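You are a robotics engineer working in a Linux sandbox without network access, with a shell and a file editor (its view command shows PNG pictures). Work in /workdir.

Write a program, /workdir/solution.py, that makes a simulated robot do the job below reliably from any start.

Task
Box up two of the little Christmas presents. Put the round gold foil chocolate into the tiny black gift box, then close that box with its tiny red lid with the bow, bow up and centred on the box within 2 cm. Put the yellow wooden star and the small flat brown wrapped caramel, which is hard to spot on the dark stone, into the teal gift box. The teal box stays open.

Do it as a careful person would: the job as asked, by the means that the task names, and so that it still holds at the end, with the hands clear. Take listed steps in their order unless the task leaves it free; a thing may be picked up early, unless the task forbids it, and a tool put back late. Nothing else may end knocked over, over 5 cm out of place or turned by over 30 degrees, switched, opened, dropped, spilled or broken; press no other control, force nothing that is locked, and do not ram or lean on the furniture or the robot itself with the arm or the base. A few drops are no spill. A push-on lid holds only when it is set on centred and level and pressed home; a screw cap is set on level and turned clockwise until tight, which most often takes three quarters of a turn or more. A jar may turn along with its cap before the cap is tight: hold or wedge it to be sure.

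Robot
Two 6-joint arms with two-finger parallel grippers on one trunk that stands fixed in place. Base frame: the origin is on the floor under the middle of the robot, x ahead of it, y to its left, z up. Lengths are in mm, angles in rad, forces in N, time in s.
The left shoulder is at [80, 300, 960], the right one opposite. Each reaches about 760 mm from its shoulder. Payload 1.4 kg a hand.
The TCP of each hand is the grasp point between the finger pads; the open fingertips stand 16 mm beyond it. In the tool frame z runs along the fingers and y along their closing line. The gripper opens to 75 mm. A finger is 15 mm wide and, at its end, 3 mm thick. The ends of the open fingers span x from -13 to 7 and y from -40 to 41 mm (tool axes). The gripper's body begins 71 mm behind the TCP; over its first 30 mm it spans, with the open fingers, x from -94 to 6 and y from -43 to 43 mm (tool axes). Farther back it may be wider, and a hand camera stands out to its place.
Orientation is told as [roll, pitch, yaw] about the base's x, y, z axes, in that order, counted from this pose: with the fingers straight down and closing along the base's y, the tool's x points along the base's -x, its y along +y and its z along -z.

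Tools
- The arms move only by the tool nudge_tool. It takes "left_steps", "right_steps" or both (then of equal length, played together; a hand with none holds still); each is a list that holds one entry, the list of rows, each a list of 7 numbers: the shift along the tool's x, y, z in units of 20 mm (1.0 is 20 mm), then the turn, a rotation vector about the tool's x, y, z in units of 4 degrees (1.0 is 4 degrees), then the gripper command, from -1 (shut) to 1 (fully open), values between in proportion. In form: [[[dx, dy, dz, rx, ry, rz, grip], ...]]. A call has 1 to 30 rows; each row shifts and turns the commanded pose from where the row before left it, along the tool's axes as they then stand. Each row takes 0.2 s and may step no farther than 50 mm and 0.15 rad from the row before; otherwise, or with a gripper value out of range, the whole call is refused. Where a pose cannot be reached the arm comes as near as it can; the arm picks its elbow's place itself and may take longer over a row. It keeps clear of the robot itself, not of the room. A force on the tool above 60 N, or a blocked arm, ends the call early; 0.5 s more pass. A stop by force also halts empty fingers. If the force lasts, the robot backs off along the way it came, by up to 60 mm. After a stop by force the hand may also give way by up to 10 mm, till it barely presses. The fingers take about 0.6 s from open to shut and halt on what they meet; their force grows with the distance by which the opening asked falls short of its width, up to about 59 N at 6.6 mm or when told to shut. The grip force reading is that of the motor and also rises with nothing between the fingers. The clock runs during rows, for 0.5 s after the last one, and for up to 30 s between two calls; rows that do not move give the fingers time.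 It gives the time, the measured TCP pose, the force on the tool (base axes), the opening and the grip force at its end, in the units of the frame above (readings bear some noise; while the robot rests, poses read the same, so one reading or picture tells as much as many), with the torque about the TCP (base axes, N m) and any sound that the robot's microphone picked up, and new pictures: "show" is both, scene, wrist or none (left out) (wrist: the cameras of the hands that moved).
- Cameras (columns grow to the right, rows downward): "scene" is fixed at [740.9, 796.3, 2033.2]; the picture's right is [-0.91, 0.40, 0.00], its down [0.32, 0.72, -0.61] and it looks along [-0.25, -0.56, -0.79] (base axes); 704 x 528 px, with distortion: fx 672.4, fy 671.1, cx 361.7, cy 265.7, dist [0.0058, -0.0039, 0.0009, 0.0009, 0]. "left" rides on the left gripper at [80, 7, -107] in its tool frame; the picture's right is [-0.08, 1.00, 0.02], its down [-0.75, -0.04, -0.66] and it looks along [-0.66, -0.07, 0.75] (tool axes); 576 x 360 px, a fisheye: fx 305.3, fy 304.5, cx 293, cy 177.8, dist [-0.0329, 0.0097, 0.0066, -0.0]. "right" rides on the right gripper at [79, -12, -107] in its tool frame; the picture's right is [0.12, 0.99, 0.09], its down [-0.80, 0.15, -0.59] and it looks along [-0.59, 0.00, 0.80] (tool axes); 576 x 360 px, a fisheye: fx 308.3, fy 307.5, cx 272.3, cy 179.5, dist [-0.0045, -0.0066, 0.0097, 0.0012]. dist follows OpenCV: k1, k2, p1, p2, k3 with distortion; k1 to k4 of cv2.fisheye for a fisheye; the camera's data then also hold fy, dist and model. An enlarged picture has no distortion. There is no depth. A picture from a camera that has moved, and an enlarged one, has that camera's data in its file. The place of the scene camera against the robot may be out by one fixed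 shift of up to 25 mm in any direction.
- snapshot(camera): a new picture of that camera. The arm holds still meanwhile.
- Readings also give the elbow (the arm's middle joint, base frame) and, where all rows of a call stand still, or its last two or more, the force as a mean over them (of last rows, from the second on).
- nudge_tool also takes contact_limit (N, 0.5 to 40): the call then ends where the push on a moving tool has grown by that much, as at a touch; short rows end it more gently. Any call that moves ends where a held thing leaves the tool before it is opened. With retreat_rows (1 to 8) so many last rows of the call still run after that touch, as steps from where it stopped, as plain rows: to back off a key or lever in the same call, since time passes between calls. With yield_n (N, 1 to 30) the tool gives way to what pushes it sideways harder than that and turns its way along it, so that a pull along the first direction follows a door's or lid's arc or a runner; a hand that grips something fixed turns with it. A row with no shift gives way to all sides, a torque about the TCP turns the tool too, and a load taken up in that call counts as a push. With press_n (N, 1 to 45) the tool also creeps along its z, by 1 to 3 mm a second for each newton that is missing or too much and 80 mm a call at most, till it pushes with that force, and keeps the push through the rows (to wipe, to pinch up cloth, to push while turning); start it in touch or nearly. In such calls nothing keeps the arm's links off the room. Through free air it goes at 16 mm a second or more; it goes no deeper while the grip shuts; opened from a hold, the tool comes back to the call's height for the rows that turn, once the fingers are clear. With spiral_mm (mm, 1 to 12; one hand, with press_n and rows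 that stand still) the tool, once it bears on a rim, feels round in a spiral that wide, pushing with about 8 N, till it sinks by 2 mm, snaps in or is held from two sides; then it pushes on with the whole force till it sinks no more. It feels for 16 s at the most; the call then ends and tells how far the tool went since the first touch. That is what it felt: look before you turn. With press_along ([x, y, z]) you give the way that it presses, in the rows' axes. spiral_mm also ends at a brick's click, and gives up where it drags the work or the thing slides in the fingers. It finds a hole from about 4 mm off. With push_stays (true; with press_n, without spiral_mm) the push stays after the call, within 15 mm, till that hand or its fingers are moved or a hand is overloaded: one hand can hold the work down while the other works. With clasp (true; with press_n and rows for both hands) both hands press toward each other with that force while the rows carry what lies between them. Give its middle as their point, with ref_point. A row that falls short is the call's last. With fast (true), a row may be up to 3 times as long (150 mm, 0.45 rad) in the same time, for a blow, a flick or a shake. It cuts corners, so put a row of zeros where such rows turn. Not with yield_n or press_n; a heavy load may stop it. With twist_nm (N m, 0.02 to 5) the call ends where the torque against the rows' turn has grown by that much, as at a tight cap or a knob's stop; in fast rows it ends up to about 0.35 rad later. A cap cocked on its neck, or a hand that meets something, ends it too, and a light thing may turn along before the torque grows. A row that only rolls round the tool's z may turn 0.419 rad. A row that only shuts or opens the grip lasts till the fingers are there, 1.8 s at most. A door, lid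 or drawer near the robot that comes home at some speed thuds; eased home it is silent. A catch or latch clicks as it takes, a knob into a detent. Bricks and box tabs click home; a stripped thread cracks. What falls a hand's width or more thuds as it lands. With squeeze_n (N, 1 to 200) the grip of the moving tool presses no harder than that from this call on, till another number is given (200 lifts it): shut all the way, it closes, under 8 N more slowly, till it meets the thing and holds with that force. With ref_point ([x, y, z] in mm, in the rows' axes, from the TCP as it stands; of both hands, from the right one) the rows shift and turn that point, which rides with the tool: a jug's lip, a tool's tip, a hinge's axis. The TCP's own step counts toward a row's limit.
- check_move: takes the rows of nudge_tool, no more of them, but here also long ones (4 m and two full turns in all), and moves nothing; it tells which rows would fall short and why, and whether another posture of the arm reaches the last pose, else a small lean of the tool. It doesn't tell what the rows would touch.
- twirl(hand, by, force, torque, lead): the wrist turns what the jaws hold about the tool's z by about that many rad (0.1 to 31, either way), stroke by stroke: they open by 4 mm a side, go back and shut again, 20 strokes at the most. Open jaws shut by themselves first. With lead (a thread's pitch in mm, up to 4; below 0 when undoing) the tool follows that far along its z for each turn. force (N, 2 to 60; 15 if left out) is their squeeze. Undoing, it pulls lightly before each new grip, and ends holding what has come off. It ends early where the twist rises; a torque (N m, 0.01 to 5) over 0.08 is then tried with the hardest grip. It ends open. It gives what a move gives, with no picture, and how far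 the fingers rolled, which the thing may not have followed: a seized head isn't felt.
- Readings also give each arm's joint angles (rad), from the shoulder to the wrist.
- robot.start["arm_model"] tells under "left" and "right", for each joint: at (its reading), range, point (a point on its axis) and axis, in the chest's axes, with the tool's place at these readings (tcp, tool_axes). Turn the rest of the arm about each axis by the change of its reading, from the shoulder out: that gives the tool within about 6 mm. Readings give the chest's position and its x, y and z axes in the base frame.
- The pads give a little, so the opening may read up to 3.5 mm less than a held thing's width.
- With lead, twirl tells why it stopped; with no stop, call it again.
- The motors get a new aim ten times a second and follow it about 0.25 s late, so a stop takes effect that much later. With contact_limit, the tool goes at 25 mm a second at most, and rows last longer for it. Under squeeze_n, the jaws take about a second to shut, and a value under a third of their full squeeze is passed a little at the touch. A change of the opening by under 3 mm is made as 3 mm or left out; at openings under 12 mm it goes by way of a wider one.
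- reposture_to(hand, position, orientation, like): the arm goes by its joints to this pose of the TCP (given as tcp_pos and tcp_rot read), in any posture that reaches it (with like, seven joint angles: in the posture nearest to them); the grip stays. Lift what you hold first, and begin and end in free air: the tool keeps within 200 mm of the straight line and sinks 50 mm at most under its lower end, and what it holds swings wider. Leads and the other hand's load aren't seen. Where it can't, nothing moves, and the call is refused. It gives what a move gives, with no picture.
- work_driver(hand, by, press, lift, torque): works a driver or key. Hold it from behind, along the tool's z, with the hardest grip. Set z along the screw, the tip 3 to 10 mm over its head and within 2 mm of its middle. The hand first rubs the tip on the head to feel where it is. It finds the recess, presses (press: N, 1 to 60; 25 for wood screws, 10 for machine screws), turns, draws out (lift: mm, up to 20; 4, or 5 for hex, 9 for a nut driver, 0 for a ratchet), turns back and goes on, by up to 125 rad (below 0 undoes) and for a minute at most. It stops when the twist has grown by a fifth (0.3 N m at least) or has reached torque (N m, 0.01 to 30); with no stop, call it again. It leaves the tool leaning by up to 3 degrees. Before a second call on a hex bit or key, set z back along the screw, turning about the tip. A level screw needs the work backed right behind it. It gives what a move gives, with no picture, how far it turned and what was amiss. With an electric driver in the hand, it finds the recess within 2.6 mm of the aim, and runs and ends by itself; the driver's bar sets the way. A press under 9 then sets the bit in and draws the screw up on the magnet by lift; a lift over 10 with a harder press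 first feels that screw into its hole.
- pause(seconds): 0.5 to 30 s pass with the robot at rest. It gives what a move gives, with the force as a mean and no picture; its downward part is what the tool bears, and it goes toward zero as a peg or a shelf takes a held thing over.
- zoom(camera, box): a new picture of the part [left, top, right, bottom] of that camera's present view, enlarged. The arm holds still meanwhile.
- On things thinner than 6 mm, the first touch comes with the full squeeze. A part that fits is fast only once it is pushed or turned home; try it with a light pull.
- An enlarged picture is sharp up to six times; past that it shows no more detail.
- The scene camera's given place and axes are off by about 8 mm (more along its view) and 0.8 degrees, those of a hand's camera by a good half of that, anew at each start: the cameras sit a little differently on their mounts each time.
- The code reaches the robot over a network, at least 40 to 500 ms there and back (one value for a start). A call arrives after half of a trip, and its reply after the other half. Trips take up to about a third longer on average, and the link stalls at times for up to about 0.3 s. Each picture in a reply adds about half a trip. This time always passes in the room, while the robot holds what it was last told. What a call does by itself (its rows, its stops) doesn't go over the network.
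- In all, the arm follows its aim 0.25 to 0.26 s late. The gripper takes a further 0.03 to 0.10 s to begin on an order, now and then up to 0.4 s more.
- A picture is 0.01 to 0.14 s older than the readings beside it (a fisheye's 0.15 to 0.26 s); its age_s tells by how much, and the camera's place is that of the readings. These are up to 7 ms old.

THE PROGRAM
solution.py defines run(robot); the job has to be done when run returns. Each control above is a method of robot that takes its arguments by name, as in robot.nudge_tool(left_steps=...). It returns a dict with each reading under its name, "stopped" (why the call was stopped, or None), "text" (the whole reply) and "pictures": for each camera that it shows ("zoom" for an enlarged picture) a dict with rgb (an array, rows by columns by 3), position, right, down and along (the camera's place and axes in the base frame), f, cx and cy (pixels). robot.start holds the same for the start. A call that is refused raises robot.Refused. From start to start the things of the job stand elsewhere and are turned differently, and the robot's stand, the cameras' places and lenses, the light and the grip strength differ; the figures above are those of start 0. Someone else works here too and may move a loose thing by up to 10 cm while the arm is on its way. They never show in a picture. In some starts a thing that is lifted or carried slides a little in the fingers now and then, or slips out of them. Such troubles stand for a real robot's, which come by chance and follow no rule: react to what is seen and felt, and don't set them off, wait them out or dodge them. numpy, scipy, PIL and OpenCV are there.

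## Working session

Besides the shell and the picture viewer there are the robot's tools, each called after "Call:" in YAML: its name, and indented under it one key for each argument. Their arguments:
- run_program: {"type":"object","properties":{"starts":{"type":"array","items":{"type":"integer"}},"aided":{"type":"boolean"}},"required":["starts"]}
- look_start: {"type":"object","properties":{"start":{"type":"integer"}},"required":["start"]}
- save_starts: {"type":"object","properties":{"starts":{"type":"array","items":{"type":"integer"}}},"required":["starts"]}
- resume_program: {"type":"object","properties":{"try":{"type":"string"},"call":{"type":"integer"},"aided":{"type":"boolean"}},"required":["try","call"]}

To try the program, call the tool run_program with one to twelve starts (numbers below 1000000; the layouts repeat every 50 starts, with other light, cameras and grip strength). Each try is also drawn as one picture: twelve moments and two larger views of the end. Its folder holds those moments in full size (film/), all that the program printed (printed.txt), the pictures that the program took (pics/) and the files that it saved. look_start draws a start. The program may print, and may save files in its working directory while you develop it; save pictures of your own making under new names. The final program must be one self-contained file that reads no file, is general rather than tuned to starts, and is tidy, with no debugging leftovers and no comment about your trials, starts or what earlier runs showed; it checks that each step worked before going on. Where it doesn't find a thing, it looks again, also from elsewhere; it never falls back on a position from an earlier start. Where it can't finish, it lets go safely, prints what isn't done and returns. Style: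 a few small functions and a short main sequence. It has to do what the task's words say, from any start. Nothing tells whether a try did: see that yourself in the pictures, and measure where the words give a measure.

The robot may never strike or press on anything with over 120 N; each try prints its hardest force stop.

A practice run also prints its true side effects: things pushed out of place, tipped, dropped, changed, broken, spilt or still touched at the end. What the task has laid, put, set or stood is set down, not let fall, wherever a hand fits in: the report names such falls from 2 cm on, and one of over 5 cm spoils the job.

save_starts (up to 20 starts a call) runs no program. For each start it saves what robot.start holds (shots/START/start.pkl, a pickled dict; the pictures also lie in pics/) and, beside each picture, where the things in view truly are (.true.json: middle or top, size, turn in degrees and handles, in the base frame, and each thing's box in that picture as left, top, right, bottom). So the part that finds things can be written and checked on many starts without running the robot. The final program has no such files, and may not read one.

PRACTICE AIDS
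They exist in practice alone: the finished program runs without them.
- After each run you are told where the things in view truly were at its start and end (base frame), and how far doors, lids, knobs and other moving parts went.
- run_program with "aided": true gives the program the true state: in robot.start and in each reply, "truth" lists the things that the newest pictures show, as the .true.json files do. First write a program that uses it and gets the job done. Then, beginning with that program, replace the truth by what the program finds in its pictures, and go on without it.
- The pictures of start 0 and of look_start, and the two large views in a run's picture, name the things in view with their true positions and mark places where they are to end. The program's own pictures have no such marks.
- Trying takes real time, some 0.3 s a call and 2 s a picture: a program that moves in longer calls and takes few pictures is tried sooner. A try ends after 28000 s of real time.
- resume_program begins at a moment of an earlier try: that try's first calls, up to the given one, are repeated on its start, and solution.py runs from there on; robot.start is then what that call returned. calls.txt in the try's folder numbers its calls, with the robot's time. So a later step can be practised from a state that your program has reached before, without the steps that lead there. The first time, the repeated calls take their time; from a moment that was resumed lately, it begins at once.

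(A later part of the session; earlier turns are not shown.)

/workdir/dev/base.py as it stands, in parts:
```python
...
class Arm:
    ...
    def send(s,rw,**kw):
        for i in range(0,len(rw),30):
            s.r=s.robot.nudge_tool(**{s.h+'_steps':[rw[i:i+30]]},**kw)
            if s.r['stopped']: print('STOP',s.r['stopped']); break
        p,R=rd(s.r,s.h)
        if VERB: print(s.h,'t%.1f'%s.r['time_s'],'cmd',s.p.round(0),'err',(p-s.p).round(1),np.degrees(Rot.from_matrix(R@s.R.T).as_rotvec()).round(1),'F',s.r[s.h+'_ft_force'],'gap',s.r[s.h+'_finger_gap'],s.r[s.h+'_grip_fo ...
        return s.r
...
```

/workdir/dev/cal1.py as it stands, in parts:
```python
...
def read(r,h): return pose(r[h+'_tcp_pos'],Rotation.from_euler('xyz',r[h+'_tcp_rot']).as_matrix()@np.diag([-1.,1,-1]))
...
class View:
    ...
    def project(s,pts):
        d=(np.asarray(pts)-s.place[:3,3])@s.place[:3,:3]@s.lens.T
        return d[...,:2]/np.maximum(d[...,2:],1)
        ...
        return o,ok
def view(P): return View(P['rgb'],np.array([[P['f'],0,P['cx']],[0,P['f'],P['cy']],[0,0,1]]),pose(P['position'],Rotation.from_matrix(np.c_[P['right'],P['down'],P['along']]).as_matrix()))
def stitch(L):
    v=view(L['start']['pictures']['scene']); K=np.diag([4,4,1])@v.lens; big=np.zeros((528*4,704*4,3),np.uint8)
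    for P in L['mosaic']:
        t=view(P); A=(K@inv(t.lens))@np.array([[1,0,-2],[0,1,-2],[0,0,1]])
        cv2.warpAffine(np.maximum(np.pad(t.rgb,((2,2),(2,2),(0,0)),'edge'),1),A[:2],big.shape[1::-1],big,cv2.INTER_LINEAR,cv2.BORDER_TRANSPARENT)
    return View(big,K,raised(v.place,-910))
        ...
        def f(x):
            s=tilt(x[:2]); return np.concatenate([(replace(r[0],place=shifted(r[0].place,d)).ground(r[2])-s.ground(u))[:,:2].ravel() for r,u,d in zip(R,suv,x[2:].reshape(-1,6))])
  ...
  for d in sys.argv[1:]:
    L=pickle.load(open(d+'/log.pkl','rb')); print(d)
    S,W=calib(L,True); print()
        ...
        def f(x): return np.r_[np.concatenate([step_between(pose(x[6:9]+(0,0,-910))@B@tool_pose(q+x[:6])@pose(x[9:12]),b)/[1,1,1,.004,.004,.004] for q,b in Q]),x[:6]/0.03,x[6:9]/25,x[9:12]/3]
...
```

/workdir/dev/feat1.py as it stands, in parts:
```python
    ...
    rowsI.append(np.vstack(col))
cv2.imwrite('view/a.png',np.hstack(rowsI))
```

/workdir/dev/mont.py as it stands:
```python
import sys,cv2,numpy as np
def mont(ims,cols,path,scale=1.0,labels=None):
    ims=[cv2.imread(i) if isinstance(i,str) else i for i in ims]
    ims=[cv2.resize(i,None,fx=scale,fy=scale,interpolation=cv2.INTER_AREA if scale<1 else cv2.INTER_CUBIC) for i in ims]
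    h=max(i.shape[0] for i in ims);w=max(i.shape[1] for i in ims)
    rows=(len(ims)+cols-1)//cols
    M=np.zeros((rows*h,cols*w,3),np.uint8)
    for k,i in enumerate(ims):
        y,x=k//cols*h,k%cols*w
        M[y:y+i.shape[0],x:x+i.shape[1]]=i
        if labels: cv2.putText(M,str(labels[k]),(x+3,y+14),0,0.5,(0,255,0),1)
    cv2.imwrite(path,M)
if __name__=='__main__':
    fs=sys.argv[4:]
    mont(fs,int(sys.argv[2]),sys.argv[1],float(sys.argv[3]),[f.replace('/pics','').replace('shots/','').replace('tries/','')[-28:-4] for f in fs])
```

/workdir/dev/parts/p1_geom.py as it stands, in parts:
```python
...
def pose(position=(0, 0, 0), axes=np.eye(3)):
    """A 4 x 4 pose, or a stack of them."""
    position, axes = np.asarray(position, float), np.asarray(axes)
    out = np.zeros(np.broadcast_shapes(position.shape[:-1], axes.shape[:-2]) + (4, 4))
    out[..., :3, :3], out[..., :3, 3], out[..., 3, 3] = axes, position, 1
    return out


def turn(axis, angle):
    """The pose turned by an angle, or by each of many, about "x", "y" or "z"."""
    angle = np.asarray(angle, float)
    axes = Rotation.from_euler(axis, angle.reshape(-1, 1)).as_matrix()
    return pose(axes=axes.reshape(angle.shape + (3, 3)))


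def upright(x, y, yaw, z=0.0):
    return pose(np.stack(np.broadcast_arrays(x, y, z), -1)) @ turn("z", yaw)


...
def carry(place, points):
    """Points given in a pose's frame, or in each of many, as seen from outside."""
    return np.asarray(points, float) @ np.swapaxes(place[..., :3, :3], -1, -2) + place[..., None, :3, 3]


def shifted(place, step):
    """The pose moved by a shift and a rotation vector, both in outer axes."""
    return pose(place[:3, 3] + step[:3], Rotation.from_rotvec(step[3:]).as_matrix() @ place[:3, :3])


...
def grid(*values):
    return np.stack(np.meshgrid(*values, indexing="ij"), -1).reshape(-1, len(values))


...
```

```bash
cd /workdir
cat > dev/fing1.py <<'E'
import sys; sys.path.insert(0,'dev')
from cal1 import *
from mont import mont
ims=[]
for d in sorted(glob.glob('runs/007_start*'))[:8]:
    L=pickle.load(open(d+'/log.pkl','rb'))
    for h,r,z in L['f'][1::2]:
        v=view(z); v=replace(v,place=inv(read(r,h))@v.place); g=r[h+'_finger_gap']/2
        im=(255*(v.rgb[...,::-1]/255.)**0.6).astype(np.uint8).copy()
        for s in (1,-1):
            P=np.array([[6.5,g+1.2,-14],[6.5,g,16],[-5,g,16],[-33.8,g+1.2,-14],[-5,g,16],[6.5,g,16],[6.5,g+3,16],[6.5,g+10.5,-14],[6.5,g+30,-52]])*[1,s,1]
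            cv2.polylines(im,[v.project(P).round().astype(np.int32)],False,(0,255,0))
        ims.append(im[130:480])
mont(ims,4,'view/a.png',0.8)
E
python3 dev/fing1.py
```

```text
(no output)
```

View /workdir/view/a.png

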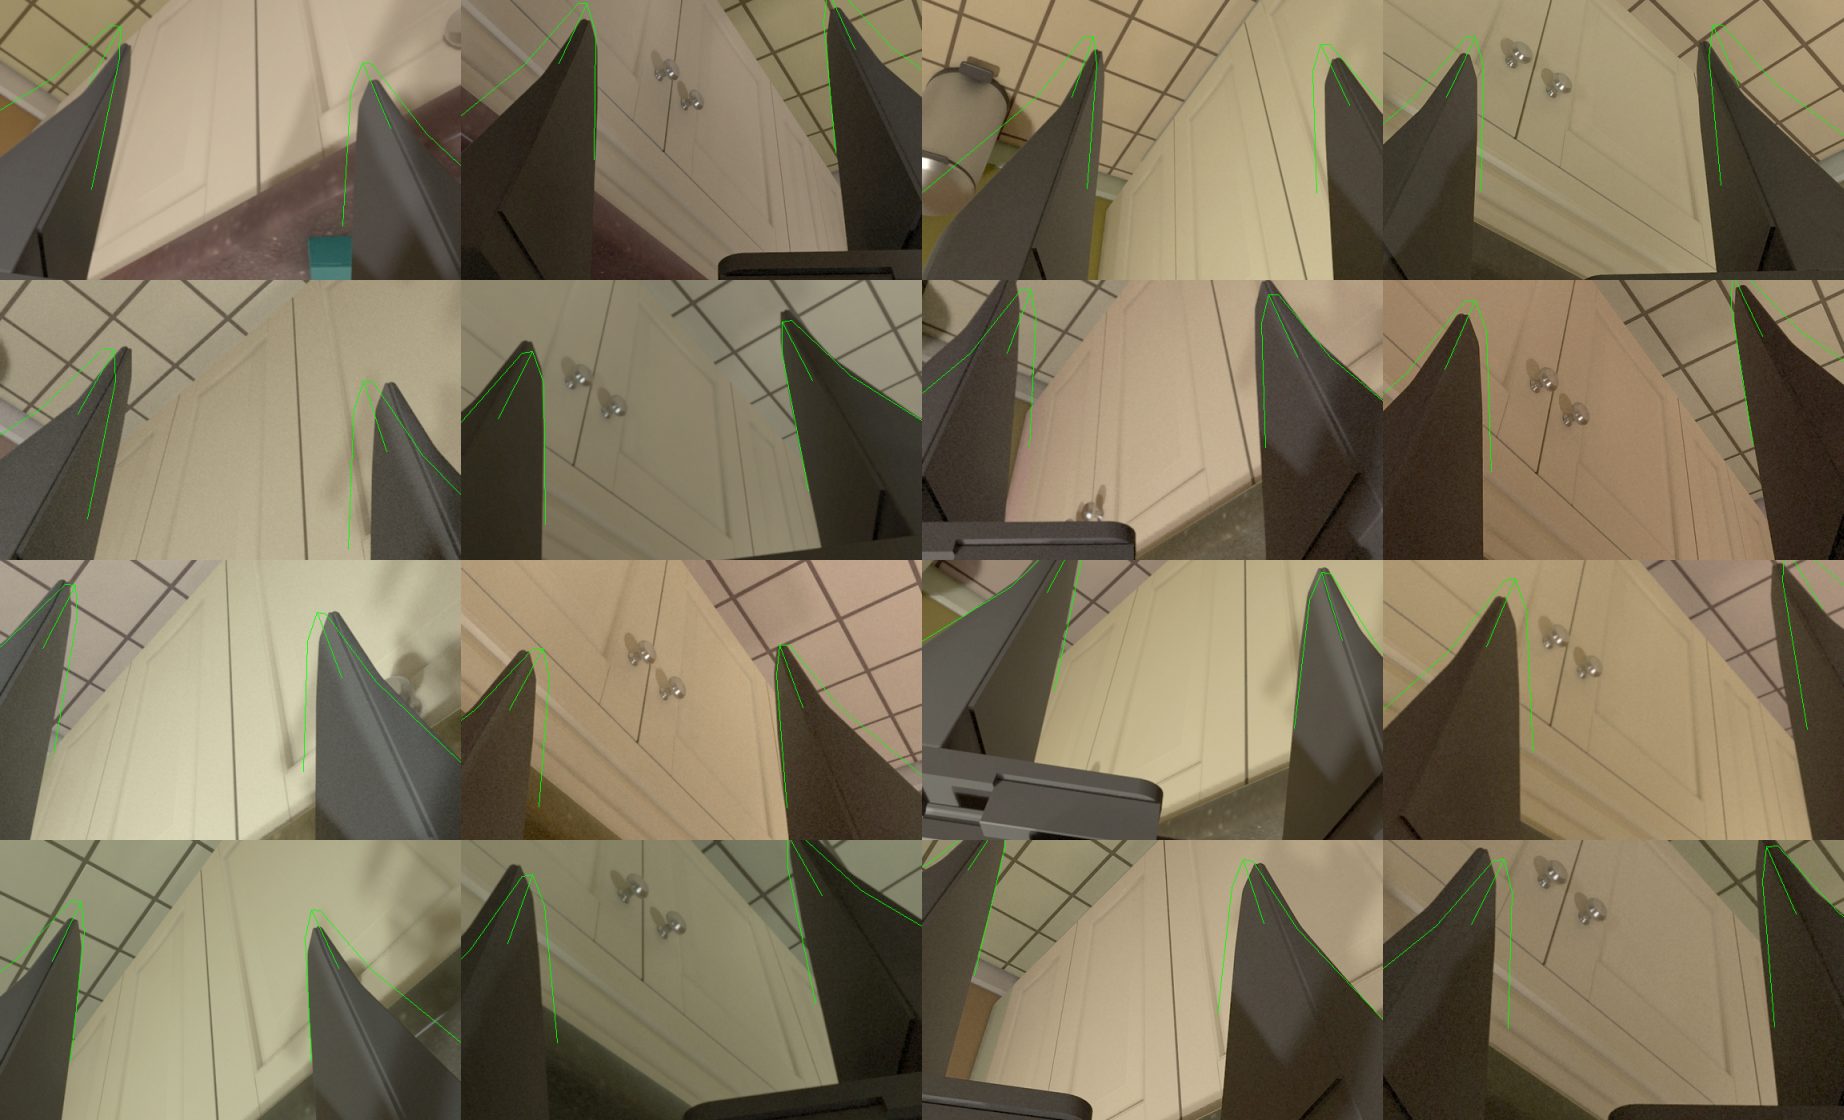

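```bash
cd /workdir; cat > dev/parts/p0_head.py <<'E'
"""Box up the presents."""
from dataclasses import dataclass, replace

import cv2
import numpy as np
from numpy.linalg import inv, norm
from scipy import ndimage
from scipy.optimize import least_squares, minimize
from scipy.spatial.transform import Rotation

SHOULDER_OUT, UPPER_ARM, FOREARM, WRIST = 20.0, 264.0, 252.2, 74.0
WRIST_TO_TCP = np.array([44.0, 0.0, 166.3])
COUNTER_HEIGHT = 910.0
MAP_CORNER, MAP_SIZE = np.array([280.0, -660.0]), np.array([630.0, 1320.0])
GRAIN_CELL = 0.7


E
cat > dev/parts/p2_shapes.py <<'E'
# ---------------------------------------------------------------- shapes

@dataclass(eq=False)
class Shape:
    """A thing as convex parts, with its origin under its middle."""
    name: str
    parts: list
    tint: tuple            # weights on log red, green and blue that make it stand out from its ground
    period: float = 0.0    # the least turn that leaves it looking the same

    @property
    def corners(self):
        return np.vstack(self.parts)

    @property
    def radius(self):
        return norm(self.corners[:, :2], axis=1).max()

    @property
    def size(self):
        return np.ptp(self.corners, axis=0)


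def block(length, width, foot, top):
    return grid([-length / 2, length / 2], [-width / 2, width / 2], [foot, top])


def ring(along, across, height, count=16):
    angle = np.arange(count) * 2 * np.pi / count
    return np.c_[along * np.cos(angle), across * np.sin(angle), np.full(count, height)]


def repeated(part, count):
    return list(carry(turn("z", np.arange(count) * 2 * np.pi / count), part))


def finger_parts(gap, sections=4):
    """Both fingers in the tool frame, section by section from the tips."""
    cuts = [grid([back, 6.5], [gap / 2 + inner, gap / 2 + outer], [z]) for z, back, inner, outer in FINGER_CUTS]
    return [np.vstack(cuts[i:i + 2]) * (1, side, 1) for i in range(sections) for side in (1, -1)]


FINGER_CUTS = [(16, -5, 0, 2.6), (-10, -30, 1.0, 9.0), (-33, -52, 2, 20), (-54, -94, 3, 30), (-75, -94, 3, 30)]
STAR_POINT = [(x, y, z) for x, y in ((0, 0), (15.3, -11.1), (38, 0), (15.3, 11.1)) for z in (0, 16)]
CHOCOLATE = Shape("chocolate", [np.vstack([ring(r, r, z) for r, z in ((9, 0), (11.5, 4), (11.5, 9), (9, 14), (4, 17.5))])], (3, 5, -8), 0.1)
BLACK_BOX = Shape("black box", [block(48, 34, 0, 27)], (-4, -4, 5), np.pi)
LID = Shape("lid", [np.vstack([ring(28, 21, 9), ring(26, 19.5, 15), ring(18, 13.5, 19.5)])], (5, -5, 0), np.pi)
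STAR = Shape("star", repeated(STAR_POINT, 5), (3, 3, -5), 0.4 * np.pi)
CARAMEL = Shape("caramel", [np.vstack([block(88, 15, 4, 8), block(40, 26, 2, 10), block(55, 10, 2, 17)])], (10, 2, -14), np.pi)
TEAL_BOX = Shape("teal box", [block(101, 101, 0, 62)], (-4, 3, 1), np.pi / 2)


E
cat > dev/parts/p3_vision.py <<'E'
# ---------------------------------------------------------------- pictures

@dataclass
class View:
    """A picture without distortion. Wholly black pixels count as unseen."""
    rgb: np.ndarray
    lens: np.ndarray
    place: np.ndarray

    @classmethod
    def of(cls, picture):
        lens = np.array([[picture["f"], 0, picture["cx"]], [0, picture["f"], picture["cy"]], [0, 0, 1]])
        axes = Rotation.from_matrix(np.c_[picture["right"], picture["down"], picture["along"]]).as_matrix()
        return cls(np.maximum(picture["rgb"], 1).astype(np.uint8), lens, pose(picture["position"], axes))

    def project(self, points):
        ahead = (np.asarray(points) - self.place[:3, 3]) @ self.place[:3, :3] @ self.lens.T
        return ahead[..., :2] / np.maximum(ahead[..., 2:], 1)

    def ground(self, pixels):
        rays = np.c_[pixels, np.ones(len(pixels))] @ inv(self.lens).T @ self.place[:3, :3].T
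        return self.place[:3, 3] - rays * (self.place[2, 3] / rays[:, 2:])

    def sees(self, points):
        return sample(self.rgb, self.project(points)[:, None], 0)[:, 0].all(-1)

    def from_above(self, corner, size, cell):
        """The picture laid out on the counter, with x along rows and y down columns."""
        to_pixel = self.lens @ inv(self.place)[:3] @ [[cell, 0, corner[0]], [0, cell, corner[1]], [0, 0, 0], [0, 0, 1]]
        columns, rows = np.round(np.asarray(size) / cell).astype(int)
        plan = cv2.warpPerspective(self.rgb, to_pixel, (columns, rows), flags=cv2.INTER_LINEAR | cv2.WARP_INVERSE_MAP)
        plan[to_pixel[2, 0] * np.arange(columns) + to_pixel[2, 1] * np.arange(rows)[:, None] < -to_pixel[2, 2]] = 0
        return plan

    def around(self, point, radius, cell):
        """A small square view centred on a point, where a pixel spans `cell` mm."""
        ray = (point - self.place[:3, 3]) @ self.place[:3, :3]
        axes = Rotation.from_euler("YX", [np.arctan2(ray[0], ray[2]), -np.arcsin(ray[1] / norm(ray))]).as_matrix()
        size = int(2 * radius / cell)
        lens = np.array([[norm(ray) / cell, 0, size / 2], [0, norm(ray) / cell, size / 2], [0, 0, 1]])
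        fine = int(np.clip(np.ceil(self.lens[0, 0] / lens[0, 0]), 1, 4))
        shrink = np.array([[1, 0, (1 - fine) / 2], [0, 1, (1 - fine) / 2], [0, 0, fine]])
        rgb = cv2.warpPerspective(self.rgb, self.lens @ axes @ inv(lens) @ shrink, (size * fine,) * 2,
                                  flags=cv2.INTER_LINEAR | cv2.WARP_INVERSE_MAP).astype(np.float32)
        rgb[rgb == 0] = np.nan
        return View(cv2.resize(rgb, (size, size), interpolation=cv2.INTER_AREA), lens, self.place @ pose(axes=axes))

    def silhouette(self, parts, place):
        mask = np.zeros(self.rgb.shape[:2], np.uint8)
        for part in parts:
            corners = np.clip(self.project(carry(place, part)), -8000, 8000)
            cv2.fillConvexPoly(mask, cv2.convexHull(np.round(corners * 16).astype(np.int32)), 1, shift=4)
        return mask

    def without(self, parts, place, margin=7):
        """The view with something that stands in the way blacked out."""
        hidden = cv2.dilate(self.silhouette(parts, place), np.ones((margin, margin)))
        return replace(self, rgb=self.rgb * (1 - hidden[..., None]))


def sample(image, pixels, outside=np.nan):
    return cv2.remap(image, pixels.astype(np.float32), None, cv2.INTER_LINEAR, borderValue=outside)


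class Contrast:
    """Scores how well a shape's outline parts its own tint from the ground, near one place of a view."""

    def __init__(self, view, shape, place, leeway, reach):
        self.shape, cell = shape, reach / 2
        middle = carry(place, shape.corners).mean(0)
        self.view = view.around(middle, 1.15 * norm(shape.size) / 2 + leeway + 3 * reach, cell)
        self.tint = cv2.GaussianBlur(np.log(self.view.rgb + 5) @ np.float32(shape.tint), (5, 5), 1.1)

    def outline(self, place, count):
        contours, _ = cv2.findContours(self.view.silhouette(self.shape.parts, place), cv2.RETR_EXTERNAL, cv2.CHAIN_APPROX_NONE)
        contours = [c[:, 0] for c in contours] or [np.zeros((1, 2))]
        points = np.vstack(contours)
        along = np.vstack([np.roll(c, -3, 0) - np.roll(c, 3, 0) for c in contours])
        inward = along[:, ::-1] * (1, -1) / (norm(along, axis=1, keepdims=True) + 1e-6)
        every = max(1, len(points) // count)
        return points[::every], inward[::every]

    def score(self, place, shifts=np.zeros((1, 2)), count=1000):
        """From 0 (nothing there) toward 1, for each shift of the outline in pixels."""
        points, inward = self.outline(place, count)
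        points = points + shifts[:, None]
        rise = sample(self.tint, points + 2 * inward) - sample(self.tint, points - 2 * inward)
        seen = np.isfinite(rise).sum(1)
        return np.nansum(rise / (1 + abs(rise)), 1) / np.maximum(seen, 0.6 * len(inward))


def fit(views, shape, place, free, reaches=(3.0, 1.2, 0.5)):
    """Refine a pose along the free ones of its six axes. Returns it with its score."""
    unit = np.r_[1, 1, 1, np.full(3, 2 / norm(shape.size))]
    ways = np.diag(unit)[list(free)]
    for reach in reaches:
        judges = [Contrast(view, shape, place, 3 * reach, reach) for view in views]
        simplex = np.vstack([np.zeros(len(ways)), reach * np.eye(len(ways))])
        best = minimize(lambda x: -np.mean([judge.score(shifted(place, x @ ways)) for judge in judges]), simplex[0],
                        method="Nelder-Mead", options=dict(initial_simplex=simplex, xatol=0.1 * reach, fatol=0.01))
        place = shifted(place, best.x @ ways)
    return place, np.mean([Contrast(view, shape, place, 0, 1.5).score(place) for view in views])


def search(view, shape, spots, keep=5):
    """The best places and scores for a shape standing at any of the spots (x, y), best first."""
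    tile = 0.1 * norm(view.place[:3, 3] - np.r_[spots.mean(0), 0])
    tiles = np.floor((spots - spots.min(0)) / tile) @ (1, 1000)
    yaws = np.linspace(0, shape.period, int(np.ceil(shape.period * shape.radius / 6)), endpoint=False)
    rough = []
    for key in np.unique(tiles):
        group = np.c_[spots[tiles == key], np.full(np.sum(tiles == key), shape.size[2] / 2)]
        middle = group.mean(0)
        judge = Contrast(view, shape, upright(*middle[:2], 0), tile, 3.0)
        shifts = judge.view.project(group) - judge.view.project(middle)
        scores = np.array([judge.score(upright(*middle[:2], yaw), shifts, 30) for yaw in yaws])
        yaw, spot = np.unravel_index(scores.argmax(), scores.shape)
        rough.append((upright(*group[spot, :2], yaws[yaw]), scores.max()))
    rough.sort(key=lambda found: -found[1])
    return sorted((fit([view], shape, place, (0, 1, 5)) for place, _ in rough[:keep]), key=lambda found: -found[1])


E
cat > dev/lib.py <<'E'
import glob,pickle,sys,time,os
for _f in sorted(glob.glob('/workdir/dev/parts/p*.py')): exec(compile(open(_f).read(),_f,'exec'))
from mont import mont
np.set_printoptions(suppress=True,precision=1,linewidth=170)
NAMES={'foil chocolate':CHOCOLATE,'small gift box':BLACK_BOX,'lid with a bow':LID,'wooden star':STAR,'wrapped caramel':CARAMEL,'gift box':TEAL_BOX}
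def gam(a): return np.ascontiguousarray((255*(np.nan_to_num(a[...,::-1])/255.)**0.6).astype(np.uint8))
def show(view,shape,place,radius=None,px=200):
    radius=radius or norm(shape.size)*0.6
    v=view.around(carry(place,shape.corners).mean(0),radius,2*radius/px); im=gam(v.rgb)
    c,_=cv2.findContours(v.silhouette(shape.parts,place),cv2.RETR_EXTERNAL,cv2.CHAIN_APPROX_NONE)
    for k in c: im[k[::3,0,1],k[::3,0,0]]=(0,255,0)
    return im
E
cat > dev/find1.py <<'E'
import sys; sys.path.insert(0,'dev')
import cal1
from lib import *
ims=[]
only=sys.argv[1:]
for d in sorted(glob.glob('runs/00[67]_start*')):
    L=pickle.load(open(d+'/log.pkl','rb')); P,W=pickle.load(open(d+'/cal.pkl','rb'))
    s=cal1.stitch(L); S=View(s.rgb,s.lens,P); off=np.mean([(b-a)[:2,3] for h,a,b,_ in W],0)
    T={t['name']:t for t in L['start']['truth']}
    spots=grid(np.arange(350,790,3),np.arange(-540,540,3),[0]); spots=np.vstack([g[S.sees(g)] for g in np.array_split(spots,4)])[:,:2]
    o=d[9:]; t0=time.time(); res={}
    for n,sh in NAMES.items():
        if only and sh.name[:3] not in only: continue
        F=search(S,sh,spots); c=np.array(T[n]['centre'][:2])+off
        good=[f for f in F if norm(f[0][:2,3]-c)<25]; bad=[f for f in F if norm(f[0][:2,3]-c)>=60]
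        o+=' | %s %.2f/%.2f'%(sh.name[:3],good[0][1] if good else 0,bad[0][1] if bad else 0)
        ims.append(show(S,sh,F[0][0],px=140)); res[n]=good[0][0] if good else None
    print(o,'%.0fs'%(time.time()-t0))
    if not only: pickle.dump(res,open(d+'/found.pkl','wb'))
k=len(ims)//13
mont([ims[j*k+i] for i in range(k) for j in range(13)],13,'view/a.png')
E
python3 dev/find1.py
```

```text
start3 | cho 0.80/0.68 | bla 0.83/0.54 | lid 0.78/0.35 | sta 0.79/0.27 | car 0.61/0.54 | tea 0.65/0.20 5s
start0 | cho 0.79/0.68 | bla 0.73/0.52 | lid 0.71/0.31 | sta 0.84/0.32 | car 0.63/0.60 | tea 0.70/0.55 5s
start1 | cho 0.82/0.67 | bla 0.74/0.59 | lid 0.59/0.29 | sta 0.81/0.31 | car 0.62/0.49 | tea 0.75/0.28 6s
start10 | cho 0.84/0.45 | bla 0.79/0.58 | lid 0.67/0.41 | sta 0.80/0.23 | car 0.73/0.45 | tea 0.72/0.16 6s
start11 | cho 0.80/0.40 | bla 0.81/0.43 | lid 0.77/0.31 | sta 0.84/0.25 | car 0.54/0.53 | tea 0.69/0.22 5s
start12 | cho 0.60/0.56 | bla 0.79/0.54 | lid 0.41/0.42 | sta 0.78/0.25 | car 0.00/0.51 | tea 0.63/0.41 6s
start2 | cho 0.83/0.64 | bla 0.74/0.49 | lid 0.58/0.32 | sta 0.85/0.33 | car 0.63/0.49 | tea 0.71/0.26 5s
start4 | cho 0.72/0.51 | bla 0.76/0.48 | lid 0.70/0.28 | sta 0.77/0.25 | car 0.76/0.51 | tea 0.59/0.19 6s
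start5 | cho 0.81/0.56 | bla 0.79/0.54 | lid 0.74/0.34 | sta 0.80/0.21 | car 0.51/0.43 | tea 0.74/0.18 5s
start6 | cho 0.71/0.61 | bla 0.79/0.60 | lid 0.73/0.32 | sta 0.79/0.25 | car 0.45/0.46 | tea 0.71/0.15 5s
start7 | cho 0.76/0.66 | bla 0.74/0.39 | lid 0.73/0.28 | sta 0.84/0.23 | car 0.72/0.54 | tea 0.77/0.28 6s
start8 | cho 0.75/0.71 | bla 0.74/0.53 | lid 0.68/0.40 | sta 0.81/0.24 | car 0.73/0.50 | tea 0.60/0.21 5s
start9 | cho 0.83/0.45 | bla 0.75/0.59 | lid 0.74/0.28 | sta 0.81/0.25 | car 0.66/0.52 | tea 0.68/0.20 6s
```

View /workdir/view/a.png

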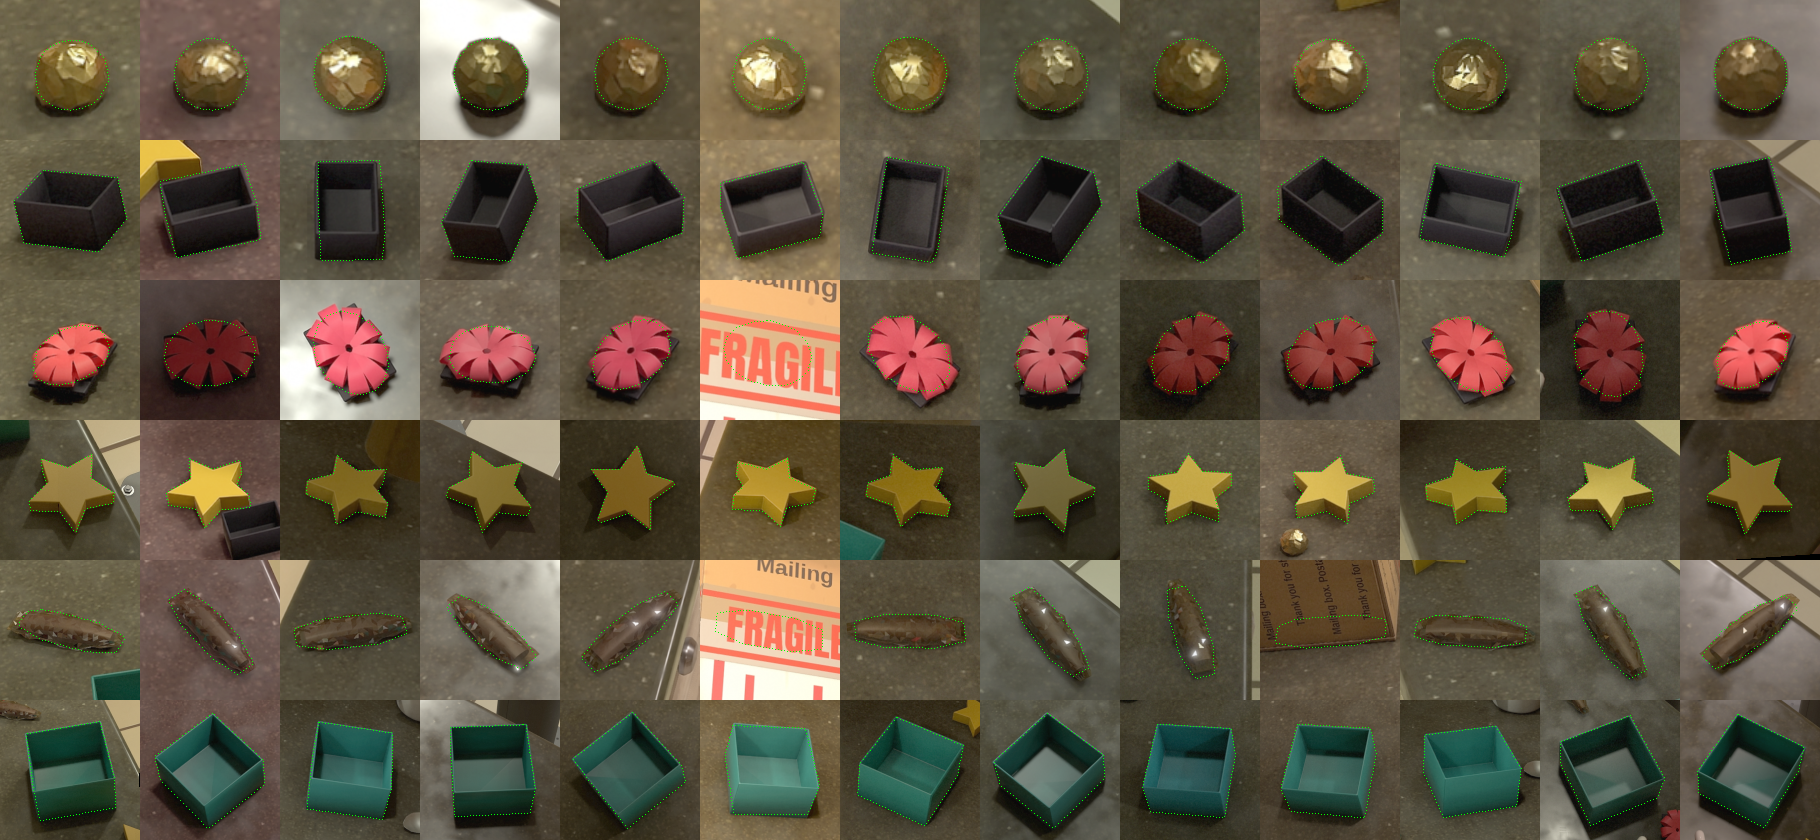

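```bash
cd /workdir
cat > dev/stone1.py <<'E'
import sys; sys.path.insert(0,'dev')
import cal1
from lib import *
ims=[]
def bare(plan):
    tone=np.log(cv2.medianBlur(plan,7).astype(np.float32)+5)
    tone=3*tone-2*tone.mean(2,keepdims=True)
    tone=cv2.GaussianBlur(tone,(0,0),1.0)
    k=cv2.getStructuringElement(cv2.MORPH_ELLIPSE,(5,5))
    e=cv2.morphologyEx(tone,cv2.MORPH_GRADIENT,k).max(2)
    sm=((e<TH)&plan.all(2)).astype(np.uint8)
    k=cv2.getStructuringElement(cv2.MORPH_ELLIPSE,(15,15))
    n,lab=cv2.connectedComponents(cv2.erode(sm,k))
    cnt=np.bincount(lab[460:860,220:420].ravel(),minlength=n); cnt[0]=0
    return cv2.dilate((lab==cnt.argmax()).astype(np.uint8),k),e
TH=float(sys.argv[1])
for d in sorted(glob.glob('runs/007_start*')):
    L=pickle.load(open(d+'/log.pkl','rb')); P,W=pickle.load(open(d+'/cal.pkl','rb'))
    s=cal1.stitch(L); S=View(cv2.blur(s.rgb,(3,3)),s.lens,P)
    plan=S.from_above(MAP_CORNER,MAP_SIZE,1.0)
    m,e=bare(plan); im=gam(plan); im[m>0]=im[m>0]//2+np.uint8([90,0,0]); im[e>TH]=(0,0,255)
    ims.append(im[100:-100])
mont(ims,6,'view/a.png',0.5)
E
python3 dev/stone1.py 0.2
```

```text
(no output)
```

View /workdir/view/a.png

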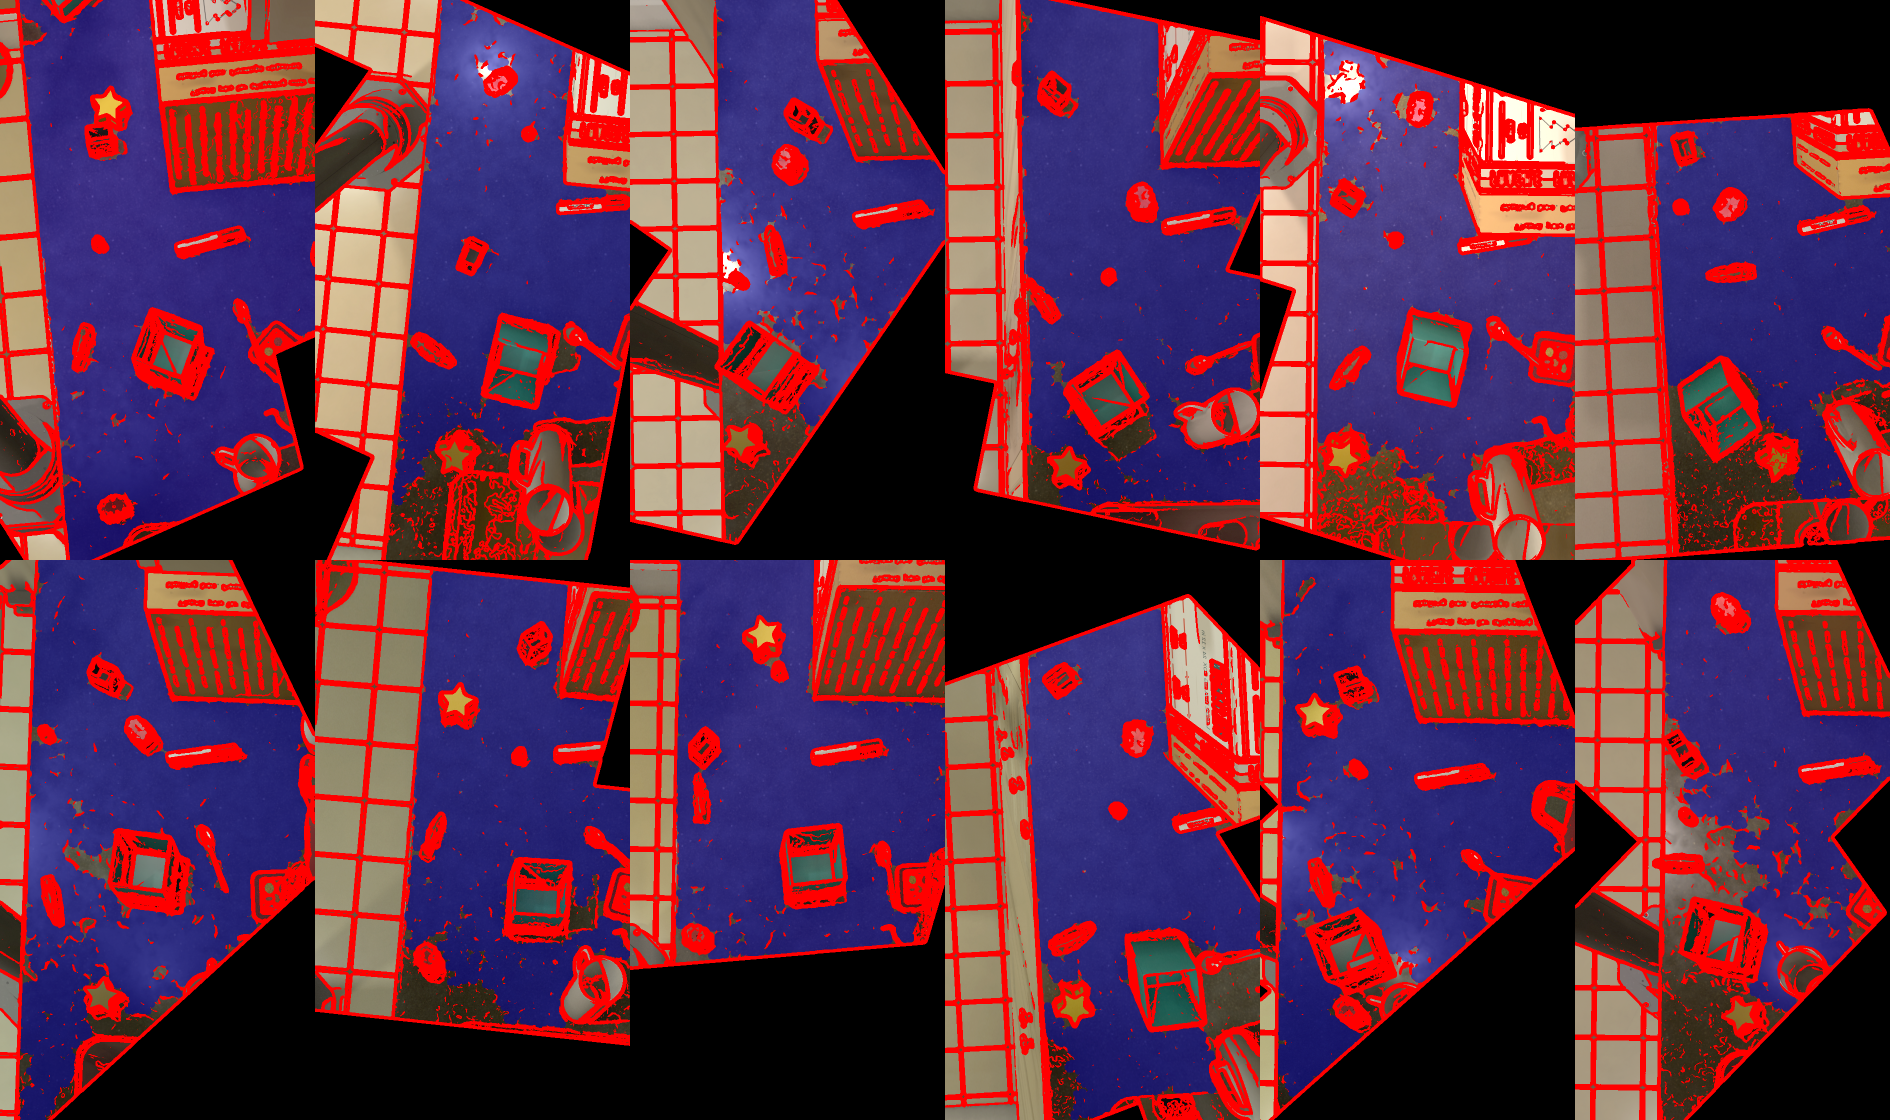

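```bash
cd /workdir; python3 - <<'E'
s=open('dev/stone1.py').read()
s=s.replace("astype(np.float32)+5)","astype(np.float32)+float(sys.argv[2]))")
s=s.replace("    sm=((e<TH)","    n,lab,st,_=cv2.connectedComponentsWithStats((e>TH).astype(np.uint8)); e=e*(ndimage.maximum(e,lab,np.arange(n))>2*TH)[lab]*(st[:,4]>120)[lab]\n    sm=((e<TH)")
s=s.replace("(15,15)","(11,11)")
open('dev/stone1.py','w').write(s)
E
python3 dev/stone1.py 0.14 20
```

```text
(no output)
```

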